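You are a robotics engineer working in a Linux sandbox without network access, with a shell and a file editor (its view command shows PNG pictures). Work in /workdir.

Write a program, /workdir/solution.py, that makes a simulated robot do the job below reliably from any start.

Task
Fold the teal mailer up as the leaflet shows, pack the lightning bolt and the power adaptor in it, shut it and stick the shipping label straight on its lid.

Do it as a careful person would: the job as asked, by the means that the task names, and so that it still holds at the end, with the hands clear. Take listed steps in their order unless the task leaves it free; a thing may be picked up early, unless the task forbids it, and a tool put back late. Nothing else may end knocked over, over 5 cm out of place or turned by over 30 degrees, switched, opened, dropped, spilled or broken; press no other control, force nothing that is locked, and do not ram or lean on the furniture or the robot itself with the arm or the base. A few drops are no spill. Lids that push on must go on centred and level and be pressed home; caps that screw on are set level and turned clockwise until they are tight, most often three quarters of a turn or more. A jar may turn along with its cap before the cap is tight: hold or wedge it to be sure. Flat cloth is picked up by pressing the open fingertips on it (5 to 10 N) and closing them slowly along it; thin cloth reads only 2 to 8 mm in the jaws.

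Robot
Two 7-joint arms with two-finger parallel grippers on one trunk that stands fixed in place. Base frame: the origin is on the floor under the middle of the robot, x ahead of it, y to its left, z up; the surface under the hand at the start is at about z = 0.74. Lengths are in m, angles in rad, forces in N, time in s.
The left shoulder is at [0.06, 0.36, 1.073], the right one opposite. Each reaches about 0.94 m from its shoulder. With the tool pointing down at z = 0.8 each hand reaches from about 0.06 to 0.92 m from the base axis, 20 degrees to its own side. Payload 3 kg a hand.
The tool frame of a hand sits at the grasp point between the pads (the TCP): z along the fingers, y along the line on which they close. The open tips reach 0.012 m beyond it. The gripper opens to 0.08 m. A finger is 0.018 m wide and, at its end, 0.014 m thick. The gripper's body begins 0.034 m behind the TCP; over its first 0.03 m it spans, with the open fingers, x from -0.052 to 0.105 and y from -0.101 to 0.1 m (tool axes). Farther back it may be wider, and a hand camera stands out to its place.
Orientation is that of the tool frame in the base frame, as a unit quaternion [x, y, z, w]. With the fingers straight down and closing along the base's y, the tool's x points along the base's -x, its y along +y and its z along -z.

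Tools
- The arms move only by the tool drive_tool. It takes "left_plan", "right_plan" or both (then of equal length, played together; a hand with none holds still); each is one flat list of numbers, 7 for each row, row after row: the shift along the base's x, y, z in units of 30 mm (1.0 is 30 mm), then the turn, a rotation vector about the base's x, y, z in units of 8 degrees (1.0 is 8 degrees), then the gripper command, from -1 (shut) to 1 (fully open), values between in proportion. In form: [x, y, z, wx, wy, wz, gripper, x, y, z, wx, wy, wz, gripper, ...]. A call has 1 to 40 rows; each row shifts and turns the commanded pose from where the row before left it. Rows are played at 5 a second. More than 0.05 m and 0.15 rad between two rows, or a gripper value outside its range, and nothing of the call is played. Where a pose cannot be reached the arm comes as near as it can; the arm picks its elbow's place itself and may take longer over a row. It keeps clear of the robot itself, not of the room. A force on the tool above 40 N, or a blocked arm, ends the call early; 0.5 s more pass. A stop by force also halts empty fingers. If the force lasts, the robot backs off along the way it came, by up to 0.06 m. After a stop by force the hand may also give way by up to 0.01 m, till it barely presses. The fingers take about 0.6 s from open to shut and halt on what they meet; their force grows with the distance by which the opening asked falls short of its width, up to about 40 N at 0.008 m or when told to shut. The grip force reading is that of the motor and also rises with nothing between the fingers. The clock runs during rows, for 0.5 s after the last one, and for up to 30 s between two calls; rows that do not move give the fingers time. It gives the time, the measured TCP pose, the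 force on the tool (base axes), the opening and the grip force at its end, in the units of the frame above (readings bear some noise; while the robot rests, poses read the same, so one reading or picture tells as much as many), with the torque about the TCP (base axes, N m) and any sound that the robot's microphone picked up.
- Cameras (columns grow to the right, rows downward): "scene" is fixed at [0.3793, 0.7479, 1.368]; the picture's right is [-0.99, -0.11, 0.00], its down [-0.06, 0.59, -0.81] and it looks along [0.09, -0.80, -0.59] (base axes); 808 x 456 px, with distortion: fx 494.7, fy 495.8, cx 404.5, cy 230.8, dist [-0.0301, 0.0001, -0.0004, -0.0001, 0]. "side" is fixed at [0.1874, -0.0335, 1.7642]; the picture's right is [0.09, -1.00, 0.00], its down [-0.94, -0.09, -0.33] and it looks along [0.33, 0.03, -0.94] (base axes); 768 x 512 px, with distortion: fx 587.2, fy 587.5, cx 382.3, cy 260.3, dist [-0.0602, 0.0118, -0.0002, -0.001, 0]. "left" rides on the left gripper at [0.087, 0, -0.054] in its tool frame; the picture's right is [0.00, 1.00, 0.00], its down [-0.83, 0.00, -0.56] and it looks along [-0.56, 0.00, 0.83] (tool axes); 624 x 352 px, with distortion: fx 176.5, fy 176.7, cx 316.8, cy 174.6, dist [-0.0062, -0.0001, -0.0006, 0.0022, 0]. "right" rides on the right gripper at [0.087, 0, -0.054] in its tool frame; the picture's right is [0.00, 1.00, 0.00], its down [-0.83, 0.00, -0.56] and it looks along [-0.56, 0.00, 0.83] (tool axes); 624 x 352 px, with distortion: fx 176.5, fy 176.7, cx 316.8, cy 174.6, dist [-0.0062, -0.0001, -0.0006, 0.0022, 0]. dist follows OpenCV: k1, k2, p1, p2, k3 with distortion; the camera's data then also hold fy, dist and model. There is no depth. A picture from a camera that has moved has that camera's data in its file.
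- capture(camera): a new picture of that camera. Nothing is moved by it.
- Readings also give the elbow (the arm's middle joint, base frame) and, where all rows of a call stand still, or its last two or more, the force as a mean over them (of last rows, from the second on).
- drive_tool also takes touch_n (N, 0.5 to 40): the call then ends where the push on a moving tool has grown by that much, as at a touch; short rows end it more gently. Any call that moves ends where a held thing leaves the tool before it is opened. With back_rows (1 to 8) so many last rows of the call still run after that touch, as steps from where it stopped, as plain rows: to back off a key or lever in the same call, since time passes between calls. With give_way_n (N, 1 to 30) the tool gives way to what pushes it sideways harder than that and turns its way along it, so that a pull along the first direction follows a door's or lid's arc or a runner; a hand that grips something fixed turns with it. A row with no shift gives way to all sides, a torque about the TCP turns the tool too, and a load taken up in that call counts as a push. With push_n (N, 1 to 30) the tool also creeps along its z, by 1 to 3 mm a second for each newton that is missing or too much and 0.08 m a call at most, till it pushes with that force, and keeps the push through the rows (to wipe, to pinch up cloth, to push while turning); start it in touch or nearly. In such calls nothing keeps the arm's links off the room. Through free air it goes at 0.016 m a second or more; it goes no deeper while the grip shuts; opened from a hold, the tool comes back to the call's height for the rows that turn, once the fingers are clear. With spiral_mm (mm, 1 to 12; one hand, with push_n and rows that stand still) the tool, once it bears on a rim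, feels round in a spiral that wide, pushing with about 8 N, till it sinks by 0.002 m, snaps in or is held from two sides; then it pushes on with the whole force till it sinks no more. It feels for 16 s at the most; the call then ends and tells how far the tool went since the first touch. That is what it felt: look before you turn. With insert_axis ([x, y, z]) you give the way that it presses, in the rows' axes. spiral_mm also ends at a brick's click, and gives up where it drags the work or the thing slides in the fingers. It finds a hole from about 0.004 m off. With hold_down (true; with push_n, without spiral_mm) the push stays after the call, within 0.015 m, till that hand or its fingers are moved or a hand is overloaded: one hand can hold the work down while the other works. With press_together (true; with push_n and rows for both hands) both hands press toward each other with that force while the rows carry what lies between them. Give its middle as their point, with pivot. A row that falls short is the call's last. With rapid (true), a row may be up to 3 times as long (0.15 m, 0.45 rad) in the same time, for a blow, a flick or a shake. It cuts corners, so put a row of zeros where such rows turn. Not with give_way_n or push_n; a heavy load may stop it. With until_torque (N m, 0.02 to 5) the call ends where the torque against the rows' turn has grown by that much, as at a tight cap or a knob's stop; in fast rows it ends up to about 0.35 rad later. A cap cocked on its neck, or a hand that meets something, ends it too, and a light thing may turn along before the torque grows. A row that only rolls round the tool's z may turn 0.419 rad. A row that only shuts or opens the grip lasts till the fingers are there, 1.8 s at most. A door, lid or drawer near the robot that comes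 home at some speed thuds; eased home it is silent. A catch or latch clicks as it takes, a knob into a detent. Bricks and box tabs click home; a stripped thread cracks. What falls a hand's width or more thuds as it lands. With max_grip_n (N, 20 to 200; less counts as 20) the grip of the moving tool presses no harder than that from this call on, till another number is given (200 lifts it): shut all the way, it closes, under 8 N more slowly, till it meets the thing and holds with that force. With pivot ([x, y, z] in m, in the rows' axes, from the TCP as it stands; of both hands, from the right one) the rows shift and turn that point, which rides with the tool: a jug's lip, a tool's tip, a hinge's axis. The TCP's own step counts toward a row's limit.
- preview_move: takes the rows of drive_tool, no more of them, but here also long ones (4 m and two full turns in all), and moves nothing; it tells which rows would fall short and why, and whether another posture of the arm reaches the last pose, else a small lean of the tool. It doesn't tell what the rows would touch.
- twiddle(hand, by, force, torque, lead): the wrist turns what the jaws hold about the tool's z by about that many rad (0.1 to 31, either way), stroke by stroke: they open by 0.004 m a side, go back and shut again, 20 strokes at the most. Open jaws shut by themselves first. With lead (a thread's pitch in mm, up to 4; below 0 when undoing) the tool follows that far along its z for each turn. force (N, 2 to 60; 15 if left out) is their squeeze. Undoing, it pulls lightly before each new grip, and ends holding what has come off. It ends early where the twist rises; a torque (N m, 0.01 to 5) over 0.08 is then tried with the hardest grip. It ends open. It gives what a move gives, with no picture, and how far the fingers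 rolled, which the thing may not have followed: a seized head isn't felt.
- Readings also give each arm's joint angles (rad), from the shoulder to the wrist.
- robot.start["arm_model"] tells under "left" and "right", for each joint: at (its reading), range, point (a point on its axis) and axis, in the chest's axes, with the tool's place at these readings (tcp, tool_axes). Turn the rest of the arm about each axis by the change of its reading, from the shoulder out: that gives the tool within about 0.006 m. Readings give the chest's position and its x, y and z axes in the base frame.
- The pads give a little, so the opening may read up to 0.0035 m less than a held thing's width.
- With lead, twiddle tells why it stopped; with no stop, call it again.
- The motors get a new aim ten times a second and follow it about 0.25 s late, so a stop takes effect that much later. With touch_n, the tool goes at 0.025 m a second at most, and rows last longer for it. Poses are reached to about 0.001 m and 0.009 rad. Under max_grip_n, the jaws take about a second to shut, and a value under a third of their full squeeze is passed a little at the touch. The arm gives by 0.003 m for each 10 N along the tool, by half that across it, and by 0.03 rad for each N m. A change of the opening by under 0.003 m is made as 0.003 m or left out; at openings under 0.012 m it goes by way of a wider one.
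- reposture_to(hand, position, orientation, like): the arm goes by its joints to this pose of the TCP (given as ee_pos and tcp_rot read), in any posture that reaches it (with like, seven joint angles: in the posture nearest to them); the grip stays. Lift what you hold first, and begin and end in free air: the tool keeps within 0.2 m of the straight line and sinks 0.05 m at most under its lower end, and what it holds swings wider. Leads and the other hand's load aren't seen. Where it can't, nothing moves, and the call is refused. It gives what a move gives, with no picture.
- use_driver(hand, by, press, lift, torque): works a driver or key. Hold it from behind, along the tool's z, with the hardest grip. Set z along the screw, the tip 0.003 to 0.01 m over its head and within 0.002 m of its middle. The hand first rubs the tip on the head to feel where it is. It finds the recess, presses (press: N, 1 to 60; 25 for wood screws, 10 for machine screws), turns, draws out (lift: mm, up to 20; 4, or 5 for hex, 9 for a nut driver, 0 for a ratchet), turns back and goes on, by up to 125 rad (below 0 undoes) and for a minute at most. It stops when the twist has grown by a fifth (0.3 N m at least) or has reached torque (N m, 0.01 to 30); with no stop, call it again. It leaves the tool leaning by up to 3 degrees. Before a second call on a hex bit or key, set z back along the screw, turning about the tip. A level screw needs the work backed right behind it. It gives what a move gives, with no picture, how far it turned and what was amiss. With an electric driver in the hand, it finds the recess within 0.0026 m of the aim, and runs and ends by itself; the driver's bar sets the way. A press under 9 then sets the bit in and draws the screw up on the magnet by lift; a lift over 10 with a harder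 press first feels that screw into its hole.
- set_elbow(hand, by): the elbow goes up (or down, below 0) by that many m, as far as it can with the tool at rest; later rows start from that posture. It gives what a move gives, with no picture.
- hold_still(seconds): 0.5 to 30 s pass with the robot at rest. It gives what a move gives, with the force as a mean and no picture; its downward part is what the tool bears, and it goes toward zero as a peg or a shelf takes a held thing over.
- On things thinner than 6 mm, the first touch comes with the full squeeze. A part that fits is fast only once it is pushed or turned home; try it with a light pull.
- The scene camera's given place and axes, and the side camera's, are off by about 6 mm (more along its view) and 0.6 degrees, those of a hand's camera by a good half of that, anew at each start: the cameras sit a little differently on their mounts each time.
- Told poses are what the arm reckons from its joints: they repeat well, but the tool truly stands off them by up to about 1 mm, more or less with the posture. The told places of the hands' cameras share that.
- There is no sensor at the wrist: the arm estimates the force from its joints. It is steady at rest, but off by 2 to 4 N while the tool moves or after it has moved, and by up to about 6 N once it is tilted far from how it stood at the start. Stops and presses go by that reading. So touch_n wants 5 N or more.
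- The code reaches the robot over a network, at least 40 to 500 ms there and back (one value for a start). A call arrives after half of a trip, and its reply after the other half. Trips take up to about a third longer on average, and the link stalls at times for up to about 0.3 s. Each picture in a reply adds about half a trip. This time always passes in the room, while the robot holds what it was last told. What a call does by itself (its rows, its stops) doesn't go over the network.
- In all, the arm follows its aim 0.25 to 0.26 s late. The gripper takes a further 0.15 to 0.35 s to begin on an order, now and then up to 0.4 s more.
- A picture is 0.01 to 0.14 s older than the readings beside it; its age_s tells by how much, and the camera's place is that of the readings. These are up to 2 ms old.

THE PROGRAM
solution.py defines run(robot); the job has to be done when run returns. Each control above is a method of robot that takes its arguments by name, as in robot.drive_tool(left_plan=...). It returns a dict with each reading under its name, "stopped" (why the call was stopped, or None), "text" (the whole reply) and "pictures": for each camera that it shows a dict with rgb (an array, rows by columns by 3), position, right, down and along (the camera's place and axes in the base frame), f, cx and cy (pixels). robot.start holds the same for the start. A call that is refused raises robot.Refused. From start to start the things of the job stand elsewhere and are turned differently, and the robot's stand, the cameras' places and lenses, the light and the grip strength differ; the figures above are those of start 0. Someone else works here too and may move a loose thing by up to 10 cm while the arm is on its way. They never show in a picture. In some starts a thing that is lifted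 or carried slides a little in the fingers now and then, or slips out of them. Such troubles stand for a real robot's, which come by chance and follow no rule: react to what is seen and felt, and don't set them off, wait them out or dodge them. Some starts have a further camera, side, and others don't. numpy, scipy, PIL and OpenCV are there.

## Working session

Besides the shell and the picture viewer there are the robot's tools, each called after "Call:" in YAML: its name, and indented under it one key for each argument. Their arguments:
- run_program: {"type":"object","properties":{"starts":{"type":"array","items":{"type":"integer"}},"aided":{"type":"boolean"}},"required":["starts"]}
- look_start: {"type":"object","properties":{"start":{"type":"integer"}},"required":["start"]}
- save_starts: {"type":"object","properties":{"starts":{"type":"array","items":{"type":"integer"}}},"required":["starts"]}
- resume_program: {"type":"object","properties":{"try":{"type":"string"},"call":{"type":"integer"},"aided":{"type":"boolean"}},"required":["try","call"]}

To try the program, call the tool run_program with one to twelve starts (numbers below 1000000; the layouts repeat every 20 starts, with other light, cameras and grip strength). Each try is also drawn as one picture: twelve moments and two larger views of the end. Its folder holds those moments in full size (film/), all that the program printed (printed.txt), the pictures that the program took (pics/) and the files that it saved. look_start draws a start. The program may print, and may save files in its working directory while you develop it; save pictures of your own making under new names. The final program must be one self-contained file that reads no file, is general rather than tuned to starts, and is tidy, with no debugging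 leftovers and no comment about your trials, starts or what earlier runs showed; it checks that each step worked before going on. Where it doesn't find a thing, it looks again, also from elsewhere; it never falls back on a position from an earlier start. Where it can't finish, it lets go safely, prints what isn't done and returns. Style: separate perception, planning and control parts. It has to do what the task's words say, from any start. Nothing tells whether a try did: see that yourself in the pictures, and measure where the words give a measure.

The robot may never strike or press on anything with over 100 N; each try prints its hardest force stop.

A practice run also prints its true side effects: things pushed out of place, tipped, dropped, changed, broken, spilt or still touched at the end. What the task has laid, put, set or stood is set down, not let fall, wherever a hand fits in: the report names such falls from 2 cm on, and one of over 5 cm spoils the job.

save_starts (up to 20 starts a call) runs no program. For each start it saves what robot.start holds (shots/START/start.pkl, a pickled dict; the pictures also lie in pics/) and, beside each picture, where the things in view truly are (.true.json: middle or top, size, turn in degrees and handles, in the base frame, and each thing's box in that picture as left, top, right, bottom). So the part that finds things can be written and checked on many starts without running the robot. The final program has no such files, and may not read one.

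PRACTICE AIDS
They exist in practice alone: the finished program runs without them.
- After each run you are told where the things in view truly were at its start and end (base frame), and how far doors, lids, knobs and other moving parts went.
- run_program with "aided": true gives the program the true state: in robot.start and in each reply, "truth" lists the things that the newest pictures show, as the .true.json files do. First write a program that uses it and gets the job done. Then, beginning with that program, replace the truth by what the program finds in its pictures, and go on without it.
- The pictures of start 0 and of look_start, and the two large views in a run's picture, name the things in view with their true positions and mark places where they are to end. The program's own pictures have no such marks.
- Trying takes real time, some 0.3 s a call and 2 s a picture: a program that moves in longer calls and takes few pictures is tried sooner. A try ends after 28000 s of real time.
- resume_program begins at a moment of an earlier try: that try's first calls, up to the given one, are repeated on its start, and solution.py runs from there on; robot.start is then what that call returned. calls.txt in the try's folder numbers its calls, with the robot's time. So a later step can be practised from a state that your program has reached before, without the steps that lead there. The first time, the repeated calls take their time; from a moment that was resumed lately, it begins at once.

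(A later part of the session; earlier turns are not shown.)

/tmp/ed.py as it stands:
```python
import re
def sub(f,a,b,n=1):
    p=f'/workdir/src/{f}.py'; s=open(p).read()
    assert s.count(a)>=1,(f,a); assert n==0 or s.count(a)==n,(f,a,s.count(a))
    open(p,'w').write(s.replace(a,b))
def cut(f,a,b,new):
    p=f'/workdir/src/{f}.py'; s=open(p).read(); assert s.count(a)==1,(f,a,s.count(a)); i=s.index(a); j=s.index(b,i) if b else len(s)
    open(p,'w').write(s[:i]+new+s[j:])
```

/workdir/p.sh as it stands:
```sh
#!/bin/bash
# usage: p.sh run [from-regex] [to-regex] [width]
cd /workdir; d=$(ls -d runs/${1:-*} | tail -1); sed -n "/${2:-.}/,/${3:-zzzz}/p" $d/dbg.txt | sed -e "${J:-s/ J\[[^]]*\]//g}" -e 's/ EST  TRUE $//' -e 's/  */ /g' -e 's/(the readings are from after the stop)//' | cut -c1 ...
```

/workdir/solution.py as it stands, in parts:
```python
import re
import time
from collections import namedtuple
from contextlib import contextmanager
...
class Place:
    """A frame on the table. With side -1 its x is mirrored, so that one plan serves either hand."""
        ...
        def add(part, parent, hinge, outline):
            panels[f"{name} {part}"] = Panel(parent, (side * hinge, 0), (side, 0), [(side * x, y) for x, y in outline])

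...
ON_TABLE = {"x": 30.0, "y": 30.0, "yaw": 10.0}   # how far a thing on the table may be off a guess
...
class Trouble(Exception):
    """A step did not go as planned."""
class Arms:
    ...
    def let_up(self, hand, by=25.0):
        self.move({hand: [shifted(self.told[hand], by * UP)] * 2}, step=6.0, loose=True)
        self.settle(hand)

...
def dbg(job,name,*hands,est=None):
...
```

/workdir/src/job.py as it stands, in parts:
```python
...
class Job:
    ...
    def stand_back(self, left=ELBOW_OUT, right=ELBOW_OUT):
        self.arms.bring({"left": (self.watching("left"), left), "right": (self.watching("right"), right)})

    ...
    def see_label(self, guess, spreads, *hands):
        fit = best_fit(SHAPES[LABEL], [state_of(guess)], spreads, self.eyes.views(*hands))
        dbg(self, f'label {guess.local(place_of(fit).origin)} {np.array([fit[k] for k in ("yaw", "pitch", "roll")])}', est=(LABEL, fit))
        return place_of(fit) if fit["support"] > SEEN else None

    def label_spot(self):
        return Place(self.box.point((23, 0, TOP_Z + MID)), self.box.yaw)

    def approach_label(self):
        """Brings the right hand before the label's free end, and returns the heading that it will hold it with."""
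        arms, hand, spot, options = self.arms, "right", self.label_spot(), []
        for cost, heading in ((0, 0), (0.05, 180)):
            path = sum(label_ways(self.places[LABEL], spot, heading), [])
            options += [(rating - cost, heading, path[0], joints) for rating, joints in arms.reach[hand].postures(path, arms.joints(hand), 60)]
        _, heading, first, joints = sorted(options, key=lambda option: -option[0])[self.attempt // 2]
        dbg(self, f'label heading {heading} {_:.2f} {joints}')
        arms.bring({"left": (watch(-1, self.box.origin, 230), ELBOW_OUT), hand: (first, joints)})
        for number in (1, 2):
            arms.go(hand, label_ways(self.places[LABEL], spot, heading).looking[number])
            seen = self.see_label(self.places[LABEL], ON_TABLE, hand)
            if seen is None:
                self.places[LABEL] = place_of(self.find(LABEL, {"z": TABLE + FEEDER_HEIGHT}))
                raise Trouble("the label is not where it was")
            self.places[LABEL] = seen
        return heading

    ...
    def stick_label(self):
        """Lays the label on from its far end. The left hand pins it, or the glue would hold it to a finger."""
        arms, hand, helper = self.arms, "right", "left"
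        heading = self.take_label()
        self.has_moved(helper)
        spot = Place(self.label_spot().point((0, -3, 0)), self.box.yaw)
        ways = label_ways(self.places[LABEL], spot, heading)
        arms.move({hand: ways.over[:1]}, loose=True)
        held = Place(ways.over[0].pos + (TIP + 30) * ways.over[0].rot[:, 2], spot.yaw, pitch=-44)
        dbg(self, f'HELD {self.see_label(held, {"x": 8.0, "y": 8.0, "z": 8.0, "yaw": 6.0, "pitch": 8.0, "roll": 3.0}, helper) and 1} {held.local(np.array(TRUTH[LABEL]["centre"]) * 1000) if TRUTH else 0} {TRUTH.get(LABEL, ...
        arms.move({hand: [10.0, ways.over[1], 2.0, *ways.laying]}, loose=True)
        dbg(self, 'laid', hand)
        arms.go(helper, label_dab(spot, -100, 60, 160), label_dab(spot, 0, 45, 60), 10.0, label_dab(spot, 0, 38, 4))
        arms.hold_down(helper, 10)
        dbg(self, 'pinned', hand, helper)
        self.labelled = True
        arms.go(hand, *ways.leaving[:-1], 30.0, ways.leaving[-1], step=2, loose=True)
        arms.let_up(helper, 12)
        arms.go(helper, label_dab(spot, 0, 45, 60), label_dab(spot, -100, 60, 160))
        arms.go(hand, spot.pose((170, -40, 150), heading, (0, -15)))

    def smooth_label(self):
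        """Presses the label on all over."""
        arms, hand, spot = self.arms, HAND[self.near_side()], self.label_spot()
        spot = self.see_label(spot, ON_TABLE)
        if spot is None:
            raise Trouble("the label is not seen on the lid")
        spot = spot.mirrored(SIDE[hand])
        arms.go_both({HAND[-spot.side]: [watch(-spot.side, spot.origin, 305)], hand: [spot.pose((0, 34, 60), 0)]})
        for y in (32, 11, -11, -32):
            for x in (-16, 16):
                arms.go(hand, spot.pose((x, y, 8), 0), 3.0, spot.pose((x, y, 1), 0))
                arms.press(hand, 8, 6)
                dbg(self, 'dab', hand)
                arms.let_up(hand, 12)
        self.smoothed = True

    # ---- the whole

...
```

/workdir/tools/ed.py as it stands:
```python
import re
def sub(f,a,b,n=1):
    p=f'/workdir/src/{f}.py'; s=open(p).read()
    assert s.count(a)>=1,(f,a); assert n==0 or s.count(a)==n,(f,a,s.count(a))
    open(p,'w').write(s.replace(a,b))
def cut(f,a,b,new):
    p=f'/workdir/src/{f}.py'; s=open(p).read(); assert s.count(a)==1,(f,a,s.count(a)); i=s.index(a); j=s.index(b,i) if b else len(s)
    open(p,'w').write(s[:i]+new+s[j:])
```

```bash
cd /workdir; cat tools/stops.py; python3 tools/stops.py 080 | cut -c1-260; python3 tools/stops.py 079 | cut -c1-260;  python3 tools/stops.py 074 | cut -c1-260
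```

```text
import sys,pickle,glob,re
for d in sorted(glob.glob('/workdir/runs/'+sys.argv[1]+'*')):
    try: L=pickle.load(open(d+'/log.pkl','rb'))
    except Exception: continue
    D=[l for l in open(d+'/dbg.txt') if re.match(r'\d+ #\d+',l)]
    def ctx(i):
        step=last=''
        for l in D:
            n=int(re.match(r'\d+ #(\d+)',l).group(1))
            if n>i: break
            t=l.split(' ',2)[2].split(':')[0][:28]
            if t.startswith('===='): step=t[5:]; last=''
            else: last=t[:12]
        return step+' / '+last
    print(d.split('/')[-1], f"{L[-1][2].get('clock')}s", [l.split(' ',2)[2].split(':')[0][:70] for l in D if 'TROUBLE' in l or 'NOT DONE' in l or 'CRASH' in l])
    for i,(n,k,r) in enumerate(L):
        s=r.get('stopped')
        if s and 'touch_n' not in k and not('left the tool' in s and len(sys.argv)<3): print('   ',i,ctx(i),'|',s[:90])
080_start0 Nones []
080_start10 Nones ['TROUBLE the power adaptor is not where it was', 'TROUBLE a hand fell short of its pose', 'TROUBLE stopped in row 3 (left hand)']
    403 creasing the right wing / confirm | stopped in row 3 (left hand): the force on the tool passed its limit at 40 N (the readings
080_start12 Nones ['TROUBLE stopped in row 7 (right hand)']
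    380 shutting the lid 0 / tucked | stopped in row 7 (right hand): the force on the tool passed its limit at 40 N (the reading
080_start13 Nones ['TROUBLE stopped in row 9 (right hand)']
    71 raising the front wall  / confirm | stopped in row 11 (right hand): the force on the tool passed its limit at 40 N (the readin
    74 raising the front wall  / top | stopped in row 12 (right hand): the force on the tool passed its limit at 40 N (the readin
    77 raising the front wall  / top | stopped in row 12 (right hand): the force on the tool passed its limit at 40 N (the readin
    80 raising the front wall  / top | stopped in row 11 (right hand): the force on the tool passed its limit at 40 N (the readin
    139 standing the walls up 0 / confirm | stopped in row 9 (right hand): the force on the tool passed its limit at 40 N (the reading
    258 rolling the right side  / open | stopped in row 1 (right hand): the force on the tool passed its limit at 40 N (the reading
080_start14 Nones []
080_start15 Nones []
080_start16 Nones ['TROUBLE a hand fell short of its pose']
080_start18 Nones ['TROUBLE the power adaptor is not where it was']
080_start19 Nones []
080_start5 Nones ['TROUBLE the lightning bolt is not where it was']
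079_start1 Nones []
079_start11 Nones ['TROUBLE stopped in row 5 (left hand)', 'TROUBLE a hand fell short of its pose']
079_start2 Nones ['TROUBLE stopped in row 32 (left hand)']
    192 rolling the left side 0 / raised | stopped in row 32 (left hand): the force on the tool passed its limit at 40 N (the reading
079_start3 Nones ['TROUBLE a hand fell short of its pose']
    51 raising the front wall  / in | stopped in row 5 (left hand): the force on the tool passed its limit at 40 N (the readings
    81 raising the front wall  / TROUBLE a ha | stopped in row 5 (left hand): the force on the tool passed its limit at 59 N (the readings
079_start4 Nones ['TROUBLE the power adaptor is nowhere to be seen', 'TROUBLE the power adaptor is nowhere to be seen']
    115 raising the front wall  / confirm | stopped in row 13 (left hand): the force on the tool passed its limit at 40 N (the reading
    117 raising the front wall  / top | stopped in row 15 (left hand): the force on the tool passed its limit at 40 N (the reading
079_start6 Nones []
079_start7 Nones []
079_start8 Nones ['TROUBLE a hand fell short of its pose', 'TROUBLE a hand fell short of its pose']
    277 rolling the right side  / open | stopped in row 1 (right hand): the force on the tool passed its limit at 40 N (the reading
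074_start0 Nones ['TROUBLE stopped in row 3 (left hand)', 'TROUBLE a hand fell short of its pose', 'TROUBLE a hand fell short of its pose', 'TROUBLE a hand fell short of its pose', 'TROUBLE a hand fell short of its pose']
    364 creasing the right wing / confirm | stopped in row 3 (left hand): the force on the tool passed its limit at 40 N (the readings
074_start10 Nones ['TROUBLE a hand fell short of its pose', 'TROUBLE the label is not between the jaws', 'TROUBLE the shipping label is nowhere to be seen', 'TROUBLE the shipping label is nowhere to be seen', 'TROUBLE the shipping label is nowhere to be seen',
074_start13 890.6s ['TROUBLE the label is not between the jaws', 'TROUBLE it found no way there; nothing moved', 'TROUBLE it found no way there; nothing moved', 'TROUBLE it found no way there; nothing moved', 'NOT DONE laying the label on']
    71 raising the front wall  / confirm | stopped in row 7 (right hand): the force on the tool passed its limit at 40 N (the reading
074_start17 Nones []
    69 raising the front wall  / confirm | stopped in row 9 (right hand): the force on the tool passed its limit at 40 N (the reading
    71 raising the front wall  / top | stopped in row 13 (right hand): the force on the tool passed its limit at 40 N (the readin
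    359 creasing the right wing / confirm | stopped in row 2 (left hand): the force on the tool passed its limit at 40 N (the readings
074_start5 Nones ['TROUBLE stopped in row 2 (right hand)', 'TROUBLE stopped in row 2 (left hand)', 'TROUBLE the mailer has moved', 'TROUBLE the mailer has moved', 'NOT DONE raising the back wall']
    111 raising the back wall 1 / confirm | stopped in row 2 (right hand): the force on the tool passed its limit at 40 N (the reading
    134 raising the back wall 2 / carry left ( | stopped (left hand): the force on the tool passed its limit at 44 N (the readings are from
    135 raising the back wall 2 / carry left ( | stopped in row 2 (left hand): the force on the tool passed its limit at 40 N (the readings
    137 raising the back wall 2 / TROUBLE stop | stopped in row 5 (left hand): the force on the tool passed its limit at 51 N (the readings
074_start9 Nones ['TROUBLE an ear has not stayed in']
    51 raising the front wall  / confirm | stopped in row 12 (left hand): the force on the tool passed its limit at 40 N (the reading
    53 raising the front wall  / top | stopped in row 12 (left hand): the force on the tool passed its limit at 40 N (the reading
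    114 standing the walls up 0 / over | stopped in row 2 (left hand): the force on the tool passed its limit at 40 N (the readings
```

```bash
cd /workdir; cat tools/tl.py | head -20; python3 tools/tl.py runs/080_start10 396 405 | cut -c1-330; python3 tools/tl.py runs/074_start0 360 365 | cut -c1-330;  python3 tools/tl.py runs/079_start11 380 381 | cut -c1-30; ./p.sh '080_start10' 'creasing the left wing' 'squaring' 240
```

```text
import sys,pickle,glob,numpy as np
np.set_printoptions(precision=1,suppress=True,linewidth=200)
d=sys.argv[1] if sys.argv[1]!='-' else sorted(glob.glob('/workdir/runs/*'))[-1]
L=pickle.load(open(d+'/log.pkl','rb')); a,b=int(sys.argv[2]),int(sys.argv[3]); last=None
for i,(n,k,r) in enumerate(L):
    if 'left_ee_pos' not in r: continue
    if a<=i<=b:
        hs=[h for h in('left','right') if h+'_plan' in k or k.get('hand')==h]
        o={x:(len(v)//7 if 'plan' in x else np.array(v) if x=='like' else v) for x,v in k.items() if x not in('position','orientation','hand')}
        print(i,round(r['clock']),n[:6],*[f'{x[:6]}={v}' for x,v in o.items()],*[f"{h[0]}{(np.array(r[h+'_ee_pos'])*1000).round()} F{np.array(r[h+'_contact_force'])} w{r[h+'_grip_width']*1000:.1f} J{np.array(r[h+'_joint angles'])}" for h in hs],(r.get('stopped') or '')[:90])
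397 735 drive_ left_p=4 l[375.  60. 820.] F[-0.1 -1.4  0.2] w80.1 J[-0.6  0.7  1.2  2.5 -1.1  0.7 -0.1] 
398 740 drive_ right_=21 r[ 530. -125.  874.] F[-0.6 -1.6  1.1] w60.3 J[-1.2  1.4  1.3  2.4 -1.2  0.5 -0.7] 
399 741 drive_ right_=2 r[ 530. -125.  874.] F[-0.2 -1.5  1. ] w2.4 J[-1.2  1.4  1.3  2.4 -1.2  0.5 -0.7] 
400 744 drive_ left_p=8 push_n=22 hold_d=True insert=[0, 0, -1] l[376.  60. 814.] F[-2.4  1.7 21.9] w79.9 J[-0.5  0.6  1.1  2.5 -1.2  0.6 -0. ] 
401 746 drive_ right_=12 r[ 490. -100.  874.] F[ 2.7 -4.9 -0.2] w2.6 J[-1.1  1.4  1.4  2.6 -2.5  1.   1.4] 
402 750 hold_s second=3 
403 751 drive_ right_=15 r[ 489. -100.  875.] F[-2.1 -1.2 -0.2] w19.8 J[-1.1  1.4  1.4  2.6 -2.5  0.9  1.3] stopped in row 3 (left hand): the force on the tool passed its limit at 40 N (the readings
404 752 drive_ right_=4 r[ 489. -101.  876.] F[-2.1 -1.3  0.4] w31.9 J[-1.1  1.4  1.4  2.6 -2.4  0.9  1.3] 
405 754 drive_ right_=5 r[ 426. -134.  946.] F[-0.7 -0.6 -1.5] w31.9 J[-1.4  1.3  1.6  2.9 -2.2  0.9  1.3] 
360 718 drive_ right_=2 r[ 534. -128.  874.] F[ 2.6  1.6 -1. ] w2.7 J[-1.2  1.4  1.3  2.4 -1.1  0.6 -0.7] 
361 720 drive_ left_p=8 push_n=22 hold_d=True insert=[0, 0, -1] l[374.  52. 814.] F[ 0.   3.4 20.5] w80.2 J[-0.4  0.5  1.   2.5 -1.   0.5 -0.1] 
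362 723 drive_ right_=12 r[ 493. -104.  875.] F[ 3.2 -4.7 -1.3] w2.7 J[-1.1  1.4  1.4  2.6 -2.5  0.9  1.3] 
363 727 hold_s second=3 
364 728 drive_ right_=15 r[ 493. -102.  876.] F[ 2.4 -0.8  0. ] w19.8 J[-1.1  1.4  1.3  2.6 -2.4  0.9  1.3] stopped in row 3 (left hand): the force on the tool passed its limit at 40 N (the readings
365 729 drive_ right_=4 r[ 491. -103.  876.] F[ 2.1 -0.6 -1. ] w31.5 J[-1.1  1.4  1.4  2.6 -2.4  0.9  1.3] 
380 770 drive_ right_=21 r[ 53
381 772 drive_ right_=2 r[ 530
683 #369 ==== creasing the left wing 0:
688 #373 confirm: sup 0.74 at(475,8,-93) err(-1.2,1.6,-0.8) EST b=87 f=90 l=9 t=66 TRUE b=90 f=89 lw=-15 l=5 t=66
712 #382 wing: l[-85.5 -1.9 134.9] w46.2 F[-1.6 -0.7 -0.8] r[ 49.1 -103.6 73.7] w80.0 F[ 2.9 0.2 21.6] box[2. 2. 1.] -92/0 b=90 f=90 lw=96 l=4 t=66
725 #393 look: sup 0.87 at(477,6,-92) err(-0.4,0.9,-0.4) EST b=88 f=91 lw=54 l=8 t=65 TRUE b=90 f=90 lw=54 l=4 t=66
725 #393 ==== creasing the right wing 0:
732 #397 confirm: sup 0.73 at(477,5,-92) err(-0.2,-0.5,-0.4) EST b=88 f=91 lw=54 l=8 t=65 TRUE b=90 f=90 lw=54 l=4 t=66
751 #404 TROUBLE stopped in row 3 (left hand): the force on the tool passed its limit at 40 N : l[ -48.6 -103.5 74.7] w80.0 F[ 1. -0.3 2.4] r[105. 17.3 135.4] w19.8 F[ 1.3 -2. -0.2] box[-4. -1. 1.] -93/0 b=90 f=91 lw=54 l=4 rw=43 t=66
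765 #416 look: sup 0.87 at(476,10,-93) err(0.3,0.3,-0.2) EST b=88 f=92 lw=54 l=8 rw=36 t=65 TRUE b=90 f=91 lw=54 l=4 rw=33 t=65
765 #416 ==== creasing the right wing 1:
772 #420 confirm: sup 0.69 at(477,9,-93) err(0.7,-0.9,-0.2) EST b=88 f=92 lw=54 l=8 rw=36 t=65 TRUE b=90 f=91 lw=54 l=4 rw=33 t=65
796 #429 wing: r[ 85.8 -1.9 133.6] w46.2 F[0.9 0.3 0.7] l[ -48.8 -103.4 73.7] w80.0 F[-3.6 -0.5 22.4] box[2. 2. 2.] -93/0 b=90 f=91 lw=54 l=3 rw=102 t=65
810 #440 look: sup 0.86 at(477,9,-94) err(0.0,0.6,-0.7) EST b=88 f=91 lw=54 l=7 rw=58 t=65 TRUE b=90 f=90 lw=53 l=4 rw=57 t=65
810 #440 ==== squaring the wings 0:
```

```bash
cd /workdir; cat src/see.py
```

```text
# ======================================================================================
# Perception: models of the things are fitted to the outlines in the hands' pictures.
# A thing's state is a dict of x, y, z, yaw, pitch and roll, and for the mailer its creases.
# ======================================================================================

WOOD = np.array([170.0, 140.0, 102.0])   # every picture is balanced so that the table has this colour
ON_TABLE = {"x": 30.0, "y": 30.0, "yaw": 10.0}   # how far a thing on the table may be off a guess


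def excess(a, b):
    return (a - b) / (a + b + 20)


# For each colour, the test that its pixels pass and a level that falls at its edges.
COLOURS = {
    "teal": lambda r, g, b: (excess(g, r) > 0.12, g - r),
    "yellow": lambda r, g, b: ((excess(g, b) > 0.33) & (excess(g, r) > -0.14), g - 1.5 * b),
    "grey": lambda r, g, b: ((abs(r - b) < 0.08 * (r + b) + 14) & (abs(g - r) < 0.06 * (g + r) + 9), -g),
    "white": lambda r, g, b: ((b > 165) & (r > 165), b),
    "wood": lambda r, g, b: ((abs(excess(r, g) - 0.09) < 0.05) & (abs(excess(r, b) - 0.24) < 0.08) & (r > 70), r - b),
}


def place_of(state):
    return Place((state["x"], state["y"], state["z"]), state["yaw"], 1, state.get("pitch", 0.0), state.get("roll", 0.0))


def state_of(place):
    return dict(zip("xyz", place.origin), yaw=place.yaw, pitch=place.pitch, roll=place.roll)


def signed_area(polygon):
    x, y = np.asarray(polygon, float).T[:2]
    return (x @ np.roll(y, -1) - y @ np.roll(x, -1)) / 2


def level_face(outline, z):
    """An outline at a height, anticlockwise from above."""
    face = np.array([(x, y, z) for x, y in outline], float)
    return face if signed_area(face) > 0 else face[::-1]


def prism(outline, low, high):
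    top, foot = level_face(outline, high), level_face(outline, low)
    return [top] + [np.array([top[i], top[i - 1], foot[i - 1], foot[i]]) for i in range(len(top))]


def rectangle(x0, x1, y0, y1):
    return [(x0, y0), (x1, y0), (x1, y1), (x0, y1)]


class Shape:
    """Faces of one colour, each anticlockwise from outside. A mailer's faces ride on its panels."""

    def __init__(self, colour, faces, panels=None):
        self.colour, self.faces, self.panels = colour, faces, panels
        self.rings = np.split(np.arange(sum(map(len, faces))), np.cumsum([len(face) for face in faces])[:-1])

    def corners(self, state):
        faces = self.faces
        if self.panels:
            placed = fold(state)
            faces = [face @ placed[name][0].T + placed[name][1] for name, face in zip(self.panels, faces)]
        return place_of(state).point(np.vstack(faces))


def bolt_faces():
    """Two zigzags of tube, each the other turned half round."""
    faces, line = [], np.array([(-55.0, -6.0), (0.5, 19.5), (4.0, 6.2), (50.0, 12.6)])
    for a, b in [*zip(line, line[1:]), *zip(-line, -line[1:])]:
        across = np.array([a[1] - b[1], b[0] - a[0]]) * 2.8 / np.linalg.norm(b - a)
        faces += prism([a - across, b - across, b + across, a + across], 5.0, 16.0)
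    return faces


SHAPES = {
    MAILER: Shape("teal", [level_face(panel.outline, z)[::way] for z, way in ((CARD, 1), (0, -1)) for panel in PANELS.values()],
                  2 * list(PANELS)),
    BOLT.name: Shape("yellow", bolt_faces()),
    ADAPTOR.name: Shape("grey", prism(both_ways([(30, -18.8), (32.7, -16), (32.7, 16), (30, 18.8)]), 1.3, 20.7)),
    LABEL: Shape("white", [level_face(rectangle(-30, 30, -45, 45), 0.0)]),
    "feeder": Shape("grey", prism(rectangle(*FEEDER[0]), -FEEDER_HEIGHT, 0.0)),
}


class View:
    """One picture. `mount` is how far its camera sits off its told place: a shift and a turn in its own axes."""

    def __init__(self, picture, mount):
        self.mount = mount
        self.position = np.array(picture["position"]) * 1000
        self.axes = np.array([picture["right"], picture["down"], picture["along"]])
        self.focal = np.array([picture["f"], picture.get("fy", picture["f"])])
        self.centre = np.array([picture["cx"], picture["cy"]])
        self.distortion = np.array(picture.get("dist", [0.0] * 5), float)
        rgb = np.asarray(picture["rgb"], np.float32)
        r, g, b = rgb.transpose(2, 0, 1)
        wood = (r > 90) & (0.72 * r < g) & (g < 0.92 * r) & (0.48 * r < b) & (b < 0.72 * r)
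        self.rgb = rgb * (WOOD / np.median(rgb[wood], axis=0)).astype(np.float32) if wood.sum() > 2000 else rgb
        self.size = np.array(r.shape[::-1])
        self.layers = {}

    def layer(self, colour):
        """The pixels of a colour, with specks and print closed, and its level."""
        if colour not in self.layers:
            mask, level = COLOURS[colour](*self.rgb.transpose(2, 0, 1))
            mask = cv2.morphologyEx(mask.astype(np.float32), cv2.MORPH_CLOSE, np.ones((3, 3)))
            if colour == "grey":   # teal and wood blend to thin lines of it
                mask = cv2.morphologyEx(mask, cv2.MORPH_OPEN, np.ones((3, 3)))
            self.layers[colour] = mask, level
        return self.layers[colour]

    def mounted(self):
        return self.position + self.mount[:3] @ self.axes, spin(self.mount[3:]) @ self.axes

    def project(self, points):
        position, axes = self.mounted()
        seen = (points - position) @ axes.T
        x, y = (seen[:, :2] / np.maximum(seen[:, 2:], 5.0)).T
        k1, k2, p1, p2, k3 = self.distortion
        r = x * x + y * y
        near = np.minimum(r, 6.0)
        swell, fade = 1 + near * (k1 + near * (k2 + near * k3)), near / np.maximum(r, 1e-9)
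        bent = np.c_[x * swell + fade * (2 * p1 * x * y + p2 * (r + 2 * x * x)),
                     y * swell + fade * (p1 * (r + 2 * y * y) + 2 * p2 * x * y)]
        return bent * self.focal + self.centre

    def ground(self, pixels, z):
        """Where the rays through pixels meet the level z; far off for those that never do."""
        position, axes = self.mounted()
        flat = cv2.undistortPoints(((pixels - self.centre) / self.focal)[:, None], np.eye(3), self.distortion)[:, 0]
        rays = np.c_[flat, np.ones(len(flat))] @ axes
        return position + rays * ((z - position[2]) / np.minimum(rays[:, 2:], -1e-3))

    def shows(self, colour, points):
        return sample(self.layer(colour)[0], self.project(points)) > 0.5

    def silhouette(self, shape, corners):
        """The pixels that a shape covers, and those of its faces that are turned to the camera."""
        pixels, cover = self.project(corners), np.zeros(self.size[::-1], np.uint8)
        rings = [ring for ring in shape.rings if signed_area(pixels[ring]) < 0]
        for ring in rings:
            cv2.fillPoly(cover, [np.round(pixels[ring] * 16).astype(np.int32)], 1, shift=4)
        return cover, rings


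def sample(image, pixels):
    """An image's values at an array of pixel positions; zero outside it."""
    return map_coordinates(image, np.moveaxis(pixels[..., ::-1], -1, 0), order=1)


class Outline:
    """Points along a shape's outline in one view, each with the nearest edge of its colour across that outline."""

    def __init__(self, view, shape, corners, reach):
        self.view = view
        cover, rings = view.silhouette(shape, corners)
        sides = np.array([(a, b) for ring in rings for a, b in zip(ring, np.roll(ring, -1))], int).reshape(-1, 2)
        pixels = view.project(corners)
        counts = np.clip(np.linalg.norm(pixels[sides[:, 0]] - pixels[sides[:, 1]], axis=1) / 3, 1, 30).astype(int)
        self.ends = np.repeat(sides, counts, axis=0)
        self.parts = np.array([(i + 0.5) / count for count in counts for i in range(count)])[:, None]
        points = self.points(corners)
        along = self.points(corners, 0.01) - points
        normals = np.c_[-along[:, 1], along[:, 0]] / (np.linalg.norm(along, axis=1, keepdims=True) + 1e-9)
        cover = cover.astype(np.float32)
        keep = (sample(cover, points + 2.5 * normals) < 0.3) & (sample(cover, points - normals) > 0.5)
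        keep &= ((points > 4) & (points < view.size - 5)).all(axis=1)
        self.ends, self.parts, self.normals, points = self.ends[keep], self.parts[keep], normals[keep], points[keep]

        steps = np.arange(-reach - 3, reach + 3.1, 0.5)
        mask, level = (sample(image, points[:, None] + steps[:, None] * self.normals[:, None]) for image in view.layer(shape.colour))
        leaving = (mask[:, 3:-9] - mask[:, 9:-3]) * (1 - 0.5 * (steps[6:-6] / reach) ** 2)
        window = leaving.argmax(axis=1)[:, None] + np.arange(1, 11)
        fall = np.maximum(np.take_along_axis(level[:, :-1] - level[:, 1:], window, axis=1), 0) ** 2 + 1e-6
        self.edges = points + self.normals * ((steps[window] + 0.25) * fall).sum(axis=1, keepdims=True) / fall.sum(axis=1, keepdims=True)
        self.found = leaving.max(axis=1) > 0.3

    def points(self, corners, further=0.0):
        start, end = corners[self.ends[:, 0]], corners[self.ends[:, 1]]
        return self.view.project(start + (end - start) * (self.parts + further))

    def misses(self, corners):
        """How many pixels each point lies off its edge."""
        return ((self.points(corners) - self.edges) * self.normals).sum(axis=1)[self.found]


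def overlap(shape, state, views):
    """How many more of the pixels that a shape covers have its colour than have not."""
    corners = shape.corners(state)
    return sum((2 * view.layer(shape.colour)[0][view.silhouette(shape, corners)[0] > 0] - 1).sum() for view in views)


def search(shape, state, spreads, views):
    """A rough fit: changes one value at a time, by ever smaller steps, while the overlap grows."""
    best = overlap(shape, state, views)
    for scale in (1.0, 0.5, 0.25, 0.12):
        for _ in range(6):
            before = best
            for name, spread in spreads.items():
                for way in (scale, -scale):
                    trial = {**state, name: state.get(name, 0.0) + way * spread}
                    score = overlap(shape, trial, views)
                    if score > best:
                        best, state = score, trial
            if best == before:
                break
    return state


def refine(shape, state, spreads, views, mounts=()):
    """A fine fit to the edges, which also adjusts the given cameras' mounts.

    `spreads` tells which values are free and how far they may be off. The result's "support"
    is the share of the outline that lies on an edge."""
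    state = {**dict.fromkeys(spreads, 0.0), **state}
    knobs = [(state, name, spread, state[name]) for name, spread in spreads.items()]
    knobs += [(mount, i, spread, 0.0) for mount in mounts for i, spread in enumerate([3.0] * 3 + [0.3] * 3)]

    def misses():
        corners = shape.corners(state)
        return np.concatenate([outline.misses(corners) for outline in outlines])

    for reach, tolerance in ((8, 4.0), (5, 2.0), (3, 1.0), (3, 0.6), (3, 0.6)):
        outlines = [Outline(view, shape, shape.corners(state), reach) for view in views]
        miss, slopes = misses(), []
        for values, key, spread, _ in knobs:
            values[key] += 0.01 * spread
            slopes.append((misses() - miss) / 0.01)
            values[key] -= 0.01 * spread
        slopes, change = np.array(slopes).T, np.zeros(len(knobs))
        strayed = np.array([(values[key] - first) / spread for values, key, spread, first in knobs])
        for _ in range(4):
            weighted = slopes.T / (1 + ((miss + slopes @ change) / tolerance) ** 2) ** 2 * 0.3
            change = -np.linalg.solve(weighted @ slopes + np.eye(len(knobs)), weighted @ miss + strayed)
        for (values, key, spread, _), amount in zip(knobs, change):
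            values[key] += amount * spread
    state["support"] = (abs(misses()) < 1.2).sum() / max(20, sum(len(outline.found) for outline in outlines))
    return state


def best_fit(shape, guesses, spreads, views):
    """The best fit near any of the guessed states."""
    starts = [*guesses, *(search(shape, guess, spreads, views) for guess in guesses)]
    return max((refine(shape, start, spreads, views) for start in starts), key=lambda fit: overlap(shape, fit, views))


def discover(shape, state, views):
    """Looks for a thing at every patch of its colour and about its size that lies within the arms' reach."""
    def middle(mask):
        return view.ground(np.argwhere(mask)[::3, ::-1], state["z"])[:, :2].mean(axis=0)

    def centred(yaw):
        guess = {**state, "x": centre[0], "y": centre[1], "yaw": yaw}
        for _ in range(2):
            cover = view.silhouette(shape, shape.corners(guess))[0]
            if cover.any():
                guess.update(zip("xy", (guess["x"], guess["y"]) + centre - middle(cover)))
        return guess

    fits, tried = [{**state, "support": 0.0}], []
    for view in views:
        _, labels, stats, _ = cv2.connectedComponentsWithStats(view.layer(shape.colour)[0].astype(np.uint8))
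        for label in np.flatnonzero(stats[1:, cv2.CC_STAT_AREA] > 25) + 1:
            centre = middle(labels == label)
            if not (100 < centre[0] < 1000 and abs(centre[1]) < 750) or any(np.linalg.norm(centre - old) < 10 for old in tried):
                continue
            if 0.25 < stats[label, cv2.CC_STAT_AREA] / (1 + view.silhouette(shape, shape.corners(centred(0)))[0].sum()) < 2.5:
                tried.append(centre)
                turns = sorted(map(centred, range(-180, 180, 15)), key=lambda turn: -overlap(shape, turn, views))
                fits += [refine(shape, search(shape, turn, ON_TABLE, views), ON_TABLE, views) for turn in turns[:3]]
    return max(fits, key=lambda fit: fit["support"])


def toward_feeder(label, views):
    """The label's state, turned half round if need be so that its +y end lies on the feeder."""
    return max((label, {**label, "yaw": label["yaw"] + 180}), key=lambda state: overlap(SHAPES["feeder"], state, views))


def bare(points, views):
    """Which points of the table show nothing but table in some view."""
    return np.any([view.shows("wood", points) for view in views], axis=0)


def table_edge(views):
    """The x of the table's near edge."""
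    xs = np.arange(100.0, 650.0, 2.0)
    lines = [bare(np.c_[xs, np.full((len(xs), 2), (y, TABLE))], views) for y in range(-400, 401, 40)]
    return float(np.percentile([xs[np.argmax(np.convolve(line, np.ones(6), "valid"))] for line in lines], 25))


class Eyes:
    """The hands' cameras."""

    def __init__(self, robot):
        self.robot = robot
        self.mounts = {hand: np.zeros(6) for hand in SIDE}

    def views(self, *hands):
        self.robot.hold_still(seconds=0.5)
        return [View(self.robot.capture(camera=hand)["pictures"][hand], self.mounts[hand]) for hand in hands or SIDE]

    def calibrate(self, sheet, views):
        """Finds how the cameras sit on their mounts, from views of the flat sheet. Returns the sheet's state."""
        for mount in self.mounts.values():
            mount[:] = 0
        for _ in range(2):
            sheet = refine(SHAPES[MAILER], sheet, ON_TABLE, views, self.mounts.values())
        return sheet
```

```bash
cd /workdir; cat > /tmp/e.py <<'E'
exec(open('/workdir/tools/ed.py').read())
s=open('/workdir/src/job.py').read()
s=''.join(l for l in s.splitlines(True) if not l.strip().startswith(("held = Place(ways.over","dbg(self, f'HELD")))
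open('/workdir/src/job.py','w').write(s)
sub('geo','import time\n','')
sub('job','''        _, heading, first, joints = sorted(options, key=lambda option: -option[0])[self.attempt // 2]
        dbg(self, f'label heading {heading} {_:.2f} {joints}')
''','''        if not options:
            raise Trouble("the label is out of reach")
        _, heading, first, joints = sorted(options, key=lambda option: -option[0])[self.attempt // 2 % len(options)]
        dbg(self, f'label heading {heading} {_:.2f} {joints}')
''')
sub('job','''                arms.let_up(hand, 12)
        self.smoothed = True
''','''                arms.let_up(hand, 12)
        self.stand_back()
        self.smoothed = self.see_label(self.label_spot(), ON_TABLE) is not None
''')
E
python3 /tmp/e.py
cat > final.sh <<'E'
#!/bin/bash
cd /workdir; cat src/{geo,card,see,plan,ctl,job,main}.py | grep -v '^ *dbg(' | cat -s > /tmp/f0.py
python3 - <<'P'
import re
s=''.join(open(f'/workdir/src/{n}.py').read() for n in 'geo card see plan ctl job main'.split())
s=''.join(l for l in s.splitlines(True) if not l.strip().startswith('dbg('))
s=re.sub(r'\n{4,}','\n\n\n',s)
open('/workdir/solution.py','w').write(s.strip('\n')+'\n')
P
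python3 -m py_compile solution.py && echo built final; grep -c dbg solution.py; wc -l solution.py
E
chmod +x final.sh; ./final.sh; python3 -m pyflakes solution.py 2>&1 | head; awk 'length>135' solution.py | wc -l; awk 'length>140 {print NR": "length}' solution.py; python3 - <<'E'
import ast,re
s=open('/workdir/solution.py').read(); t=ast.parse(s)
names=set()
for n in ast.walk(t):
    if isinstance(n,(ast.FunctionDef,ast.ClassDef)): names.add(n.name)
for n in t.body:
    if isinstance(n,ast.Assign):
        for x in n.targets:
            if isinstance(x,ast.Name): names.add(x.id)
print([n for n in names if len(re.findall(r'\b'+n+r'\b',s))<2])
# unused locals
for f in ast.walk(t):
    if isinstance(f,ast.FunctionDef):
        st={n.id for n in ast.walk(f) if isinstance(n,ast.Name) and isinstance(n.ctx,ast.Store)}|{a.arg for a in f.args.args}
        ld={n.id for n in ast.walk(f) if isinstance(n,ast.Name) and isinstance(n.ctx,ast.Load)}
        u=st-ld-{'_','self'}
        if u: print(f.name,u)
E
```

```text
built final
0
1820 solution.py
python3.13: No module named pyflakes
7
1618: 144
1692: 143
[]
```

Call:
run_program:
  starts: [109,117,101,102,103,104,106,107,108,111]
  aided: false

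```text
start 109: the program ran to its end; ended at 1014 s after 521 calls; force stops 7, the hardest at 40 N; side effects: none; picture: runs/084_start109/film.png
truly, at the start (base frame, m): teal mailer middle [0.474, 0.077, 0.741], turned -106.0 degrees; lightning bolt middle [0.694, 0.335, 0.748], turned -28.0 degrees; teal mailer inside top [0.478, 0.076, 0.743], turned -106.0 degrees; power adaptor middle [0.455, 0.388, 0.751], turned 0.0 degrees; shipping label middle [0.652, -0.192, 0.815], turned -104.0 degrees; teal mailer right back ear middle [0.526, -0.057, 0.741], turned to 0.0 degrees (shut 90.0, open 0.0); teal mailer right outer wall middle [0.44, -0.043, 0.741], turned to -0.0 degrees (shut 90.0, open 0.0); teal mailer right wall top middle [0.43, -0.076, 0.741], turned to 0.0 degrees (shut 90.0, open 0.0); teal mailer right inner wall middle [0.421, -0.109, 0.741], turned to 0.0 degrees (shut 90.0, open 0.0); teal mailer right lid wing middle [0.613, -0.072, 0.741], turned to 0.0 degrees (shut 90.0, open 0.0); teal mailer right front ear middle [0.359, -0.009, 0.741], turned to -0.0 degrees (shut 90.0, open 0.0); teal mailer back wall middle [0.559, 0.053, 0.741], turned to -0.0 degrees (shut 90.0, open 0.0); teal mailer left front ear middle [0.422, 0.212, 0.741], turned to -0.0 degrees (shut 90.0, open 0.0); teal mailer left inner wall middle [0.527, 0.264, 0.741], turned to 0.0 degrees (shut 90.0, open 0.0); teal mailer left wall top middle [0.518, 0.231, 0.741], turned to 0.0 degrees (shut 90.0, open 0.0); teal mailer lid middle [0.642, 0.03, 0.741], turned to -0.0 degrees (shut 90.0, open 0.0)
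truly, at the end (base frame, m): teal mailer middle [0.5, 0.009, 0.741], turned -90.0 degrees; lightning bolt middle [0.5, 0.034, 0.751], turned -52.0 degrees; teal mailer inside top [0.504, 0.009, 0.743], turned -90.0 degrees; power adaptor middle [0.486, -0.03, 0.754], turned -2.0 degrees; shipping label middle [0.496, -0.016, 0.804], turned -91.0 degrees; teal mailer left wall top middle [0.5, 0.099, 0.805], turned to 86.7 degrees (shut 90.0, open 0.0); teal mailer right wall top middle [0.499, -0.082, 0.805], turned to 88.9 degrees (shut 90.0, open 0.0); teal mailer left lid wing middle [0.501, 0.089, 0.779], turned to 94.2 degrees (shut 90.0, open 0.0); teal mailer right lid wing middle [0.5, -0.073, 0.779], turned to 91.9 degrees (shut 90.0, open 0.0); teal mailer left outer wall middle [0.5, 0.102, 0.773], turned to 89.6 degrees (shut 90.0, open 0.0); teal mailer right outer wall middle [0.499, -0.085, 0.773], turned to 89.6 degrees (shut 90.0, open 0.0); teal mailer left inner wall middle [0.5, 0.095, 0.774], turned to 92.6 degrees (shut 90.0, open 0.0); teal mailer right inner wall middle [0.499, -0.078, 0.774], turned to 90.4 degrees (shut 90.0, open 0.0); teal mailer left front ear middle [0.468, 0.099, 0.772], turned to 89.5 degrees (shut 90.0, open 0.0); teal mailer left back ear middle [0.531, 0.099, 0.771], turned to 89.5 degrees (shut 90.0, open 0.0); teal mailer right front ear middle [0.468, -0.081, 0.772], turned to 89.5 degrees (shut 90.0, open 0.0)
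truly, parts that move: teal mailer right back ear turns from 90 (shut) to 0 (open) degrees: 0 at the start, -14.5 to 148.7 on the way, 89.5 at the end; teal mailer right outer wall turns from 90 (shut) to 0 (open) degrees: -0 at the start, -2.7 to 89.8 on the way, 89.6 at the end; teal mailer right wall top turns from 90 (shut) to 0 (open) degrees: 0 at the start, -0.6 to 98.2 on the way, 88.9 at the end; teal mailer right inner wall turns from 90 (shut) to 0 (open) degrees: 0 at the start, -0.4 to 102.6 on the way, 90.4 at the end; teal mailer right lid wing turns from 90 (shut) to 0 (open) degrees: 0 at the start, -0.7 to 159.3 on the way, 91.9 at the end; teal mailer right front ear turns from 90 (shut) to 0 (open) degrees: -0 at the start, -16.9 to 142.1 on the way, 89.5 at the end; teal mailer back wall turns from 90 (shut) to 0 (open) degrees: -0 at the start, -0.3 to 143.1 on the way, 90.9 at the end; teal mailer left front ear turns from 90 (shut) to 0 (open) degrees: -0 at the start, -16.9 to 150 on the way, 89.5 at the end
Trouble in raising the front wall: the front edge does not come up
The mailer is folded, packed, shut and labelled.

start 117: the program ran to its end; ended at 915 s after 490 calls; force stops 0; side effects: none; picture: runs/084_start117/film.png
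truly, at the start (base frame, m): teal mailer middle [0.439, 0.071, 0.741], turned -49.0 degrees; lightning bolt middle [0.438, 0.399, 0.748], turned -108.0 degrees; teal mailer inside top [0.442, 0.074, 0.743], turned -49.0 degrees; power adaptor middle [0.325, 0.44, 0.751], turned 154.0 degrees; shipping label middle [0.464, -0.241, 0.815], turned -62.0 degrees; teal mailer right front ear middle [0.449, -0.072, 0.741], turned to -0.0 degrees (shut 90.0, open 0.0); teal mailer right outer wall middle [0.521, -0.023, 0.741], turned to -0.0 degrees (shut 90.0, open 0.0); teal mailer right wall top middle [0.544, -0.05, 0.741], turned to 0.0 degrees (shut 90.0, open 0.0); label feeder middle [0.497, -0.224, 0.777], turned -62.0 degrees; teal mailer right inner wall middle [0.566, -0.075, 0.741], turned to 0.0 degrees (shut 90.0, open 0.0); teal mailer front wall middle [0.373, 0.014, 0.741], turned to 0.0 degrees (shut 90.0, open 0.0); teal mailer right back ear middle [0.58, 0.041, 0.741], turned to 0.0 degrees (shut 90.0, open 0.0); teal mailer back wall middle [0.506, 0.129, 0.741], turned to -0.0 degrees (shut 90.0, open 0.0); teal mailer left lid wing middle [0.502, 0.265, 0.741], turned to 0.0 degrees (shut 90.0, open 0.0); teal mailer left back ear middle [0.429, 0.215, 0.741], turned to 0.0 degrees (shut 90.0, open 0.0); teal mailer right lid wing middle [0.64, 0.106, 0.741], turned to 0.0 degrees (shut 90.0, open 0.0)
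truly, at the end (base frame, m): teal mailer middle [0.493, 0.004, 0.741], turned -93.0 degrees; lightning bolt middle [0.493, 0.031, 0.751], turned -50.0 degrees; teal mailer inside top [0.497, 0.004, 0.743], turned -93.0 degrees; power adaptor middle [0.48, -0.032, 0.754], turned 177.0 degrees; shipping label middle [0.487, -0.02, 0.804], turned -93.0 degrees; teal mailer left wall top middle [0.498, 0.094, 0.805], turned to 87.7 degrees (shut 90.0, open 0.0); teal mailer right wall top middle [0.488, -0.086, 0.805], turned to 89.0 degrees (shut 90.0, open 0.0); label feeder middle [0.497, -0.224, 0.777], turned -62.0 degrees; teal mailer left lid wing middle [0.499, 0.085, 0.779], turned to 93.2 degrees (shut 90.0, open 0.0); teal mailer right lid wing middle [0.489, -0.077, 0.779], turned to 92.3 degrees (shut 90.0, open 0.0); teal mailer left outer wall middle [0.498, 0.098, 0.773], turned to 89.6 degrees (shut 90.0, open 0.0); teal mailer right outer wall middle [0.488, -0.089, 0.773], turned to 89.6 degrees (shut 90.0, open 0.0); teal mailer left inner wall middle [0.498, 0.09, 0.774], turned to 91.7 degrees (shut 90.0, open 0.0); teal mailer right inner wall middle [0.488, -0.082, 0.774], turned to 90.3 degrees (shut 90.0, open 0.0); teal mailer left front ear middle [0.466, 0.096, 0.772], turned to 89.5 degrees (shut 90.0, open 0.0); teal mailer right back ear middle [0.519, -0.088, 0.771], turned to 89.5 degrees (shut 90.0, open 0.0)
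truly, parts that move: teal mailer right front ear turns from 90 (shut) to 0 (open) degrees: -0 at the start, -13.5 to 142.9 on the way, 89.5 at the end; teal mailer right outer wall turns from 90 (shut) to 0 (open) degrees: -0 at the start, -2.1 to 90.4 on the way, 89.6 at the end; teal mailer right wall top turns from 90 (shut) to 0 (open) degrees: 0 at the start, -0.1 to 98.7 on the way, 89 at the end; teal mailer right inner wall turns from 90 (shut) to 0 (open) degrees: 0 at the start, 0 to 96.9 on the way, 90.3 at the end; teal mailer front wall turns from 90 (shut) to 0 (open) degrees: 0 at the start, 0 to 142.9 on the way, 89.5 at the end; teal mailer right back ear turns from 90 (shut) to 0 (open) degrees: 0 at the start, -13.9 to 149.6 on the way, 89.5 at the end; teal mailer back wall turns from 90 (shut) to 0 (open) degrees: -0 at the start, -0.3 to 142.8 on the way, 90.9 at the end; teal mailer left lid wing turns from 90 (shut) to 0 (open) degrees: 0 at the start, -38.6 to 162.2 on the way, 93.2 at the end
The mailer is folded, packed, shut and labelled.

start 101: the program ran to its end; ended at 933 s after 478 calls; force stops 0; side effects: none; picture: runs/084_start101/film.png
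truly, at the start (base frame, m): teal mailer middle [0.474, 0.033, 0.741], turned -25.0 degrees; lightning bolt middle [0.658, 0.397, 0.748], turned 82.0 degrees; teal mailer inside top [0.476, 0.037, 0.743], turned -25.0 degrees; power adaptor middle [0.483, 0.386, 0.751], turned -124.0 degrees; shipping label middle [0.607, -0.252, 0.815], turned -61.0 degrees; teal mailer tuck flap middle [0.583, 0.266, 0.741], turned to -0.0 degrees (shut 90.0, open 0.0); label feeder middle [0.641, -0.234, 0.777], turned -61.0 degrees; teal mailer right inner wall middle [0.65, -0.049, 0.741], turned to 0.0 degrees (shut 90.0, open 0.0); teal mailer right wall top middle [0.619, -0.034, 0.741], turned to 0.0 degrees (shut 90.0, open 0.0); teal mailer right front ear middle [0.541, -0.094, 0.741], turned to -0.0 degrees (shut 90.0, open 0.0); teal mailer left lid wing middle [0.453, 0.236, 0.741], turned to 0.0 degrees (shut 90.0, open 0.0); teal mailer right outer wall middle [0.587, -0.02, 0.741], turned to -0.0 degrees (shut 90.0, open 0.0); teal mailer lid middle [0.548, 0.191, 0.741], turned to -0.0 degrees (shut 90.0, open 0.0); teal mailer right back ear middle [0.615, 0.063, 0.741], turned to 0.0 degrees (shut 90.0, open 0.0); teal mailer right lid wing middle [0.643, 0.147, 0.741], turned to 0.0 degrees (shut 90.0, open 0.0); teal mailer front wall middle [0.437, -0.046, 0.741], turned to 0.0 degrees (shut 90.0, open 0.0)
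truly, at the end (base frame, m): teal mailer middle [0.48, 0.009, 0.741], turned -89.0 degrees; lightning bolt middle [0.479, 0.033, 0.751], turned 135.0 degrees; teal mailer inside top [0.484, 0.009, 0.743], turned -89.0 degrees; power adaptor middle [0.47, -0.027, 0.754], turned -1.0 degrees; shipping label middle [0.48, -0.014, 0.804], turned -89.0 degrees; teal mailer left wall top middle [0.479, 0.099, 0.805], turned to 86.8 degrees (shut 90.0, open 0.0); teal mailer right wall top middle [0.481, -0.081, 0.805], turned to 88.5 degrees (shut 90.0, open 0.0); teal mailer left lid wing middle [0.481, 0.089, 0.779], turned to 94.4 degrees (shut 90.0, open 0.0); teal mailer right lid wing middle [0.483, -0.072, 0.779], turned to 91.5 degrees (shut 90.0, open 0.0); teal mailer left outer wall middle [0.479, 0.102, 0.773], turned to 89.6 degrees (shut 90.0, open 0.0); teal mailer right outer wall middle [0.482, -0.085, 0.773], turned to 89.6 degrees (shut 90.0, open 0.0); teal mailer left inner wall middle [0.479, 0.095, 0.774], turned to 92.5 degrees (shut 90.0, open 0.0); teal mailer right inner wall middle [0.481, -0.077, 0.774], turned to 90.8 degrees (shut 90.0, open 0.0); teal mailer left front ear middle [0.448, 0.099, 0.772], turned to 89.5 degrees (shut 90.0, open 0.0); teal mailer left back ear middle [0.51, 0.099, 0.771], turned to 89.5 degrees (shut 90.0, open 0.0); teal mailer right back ear middle [0.512, -0.081, 0.771], turned to 89.5 degrees (shut 90.0, open 0.0)
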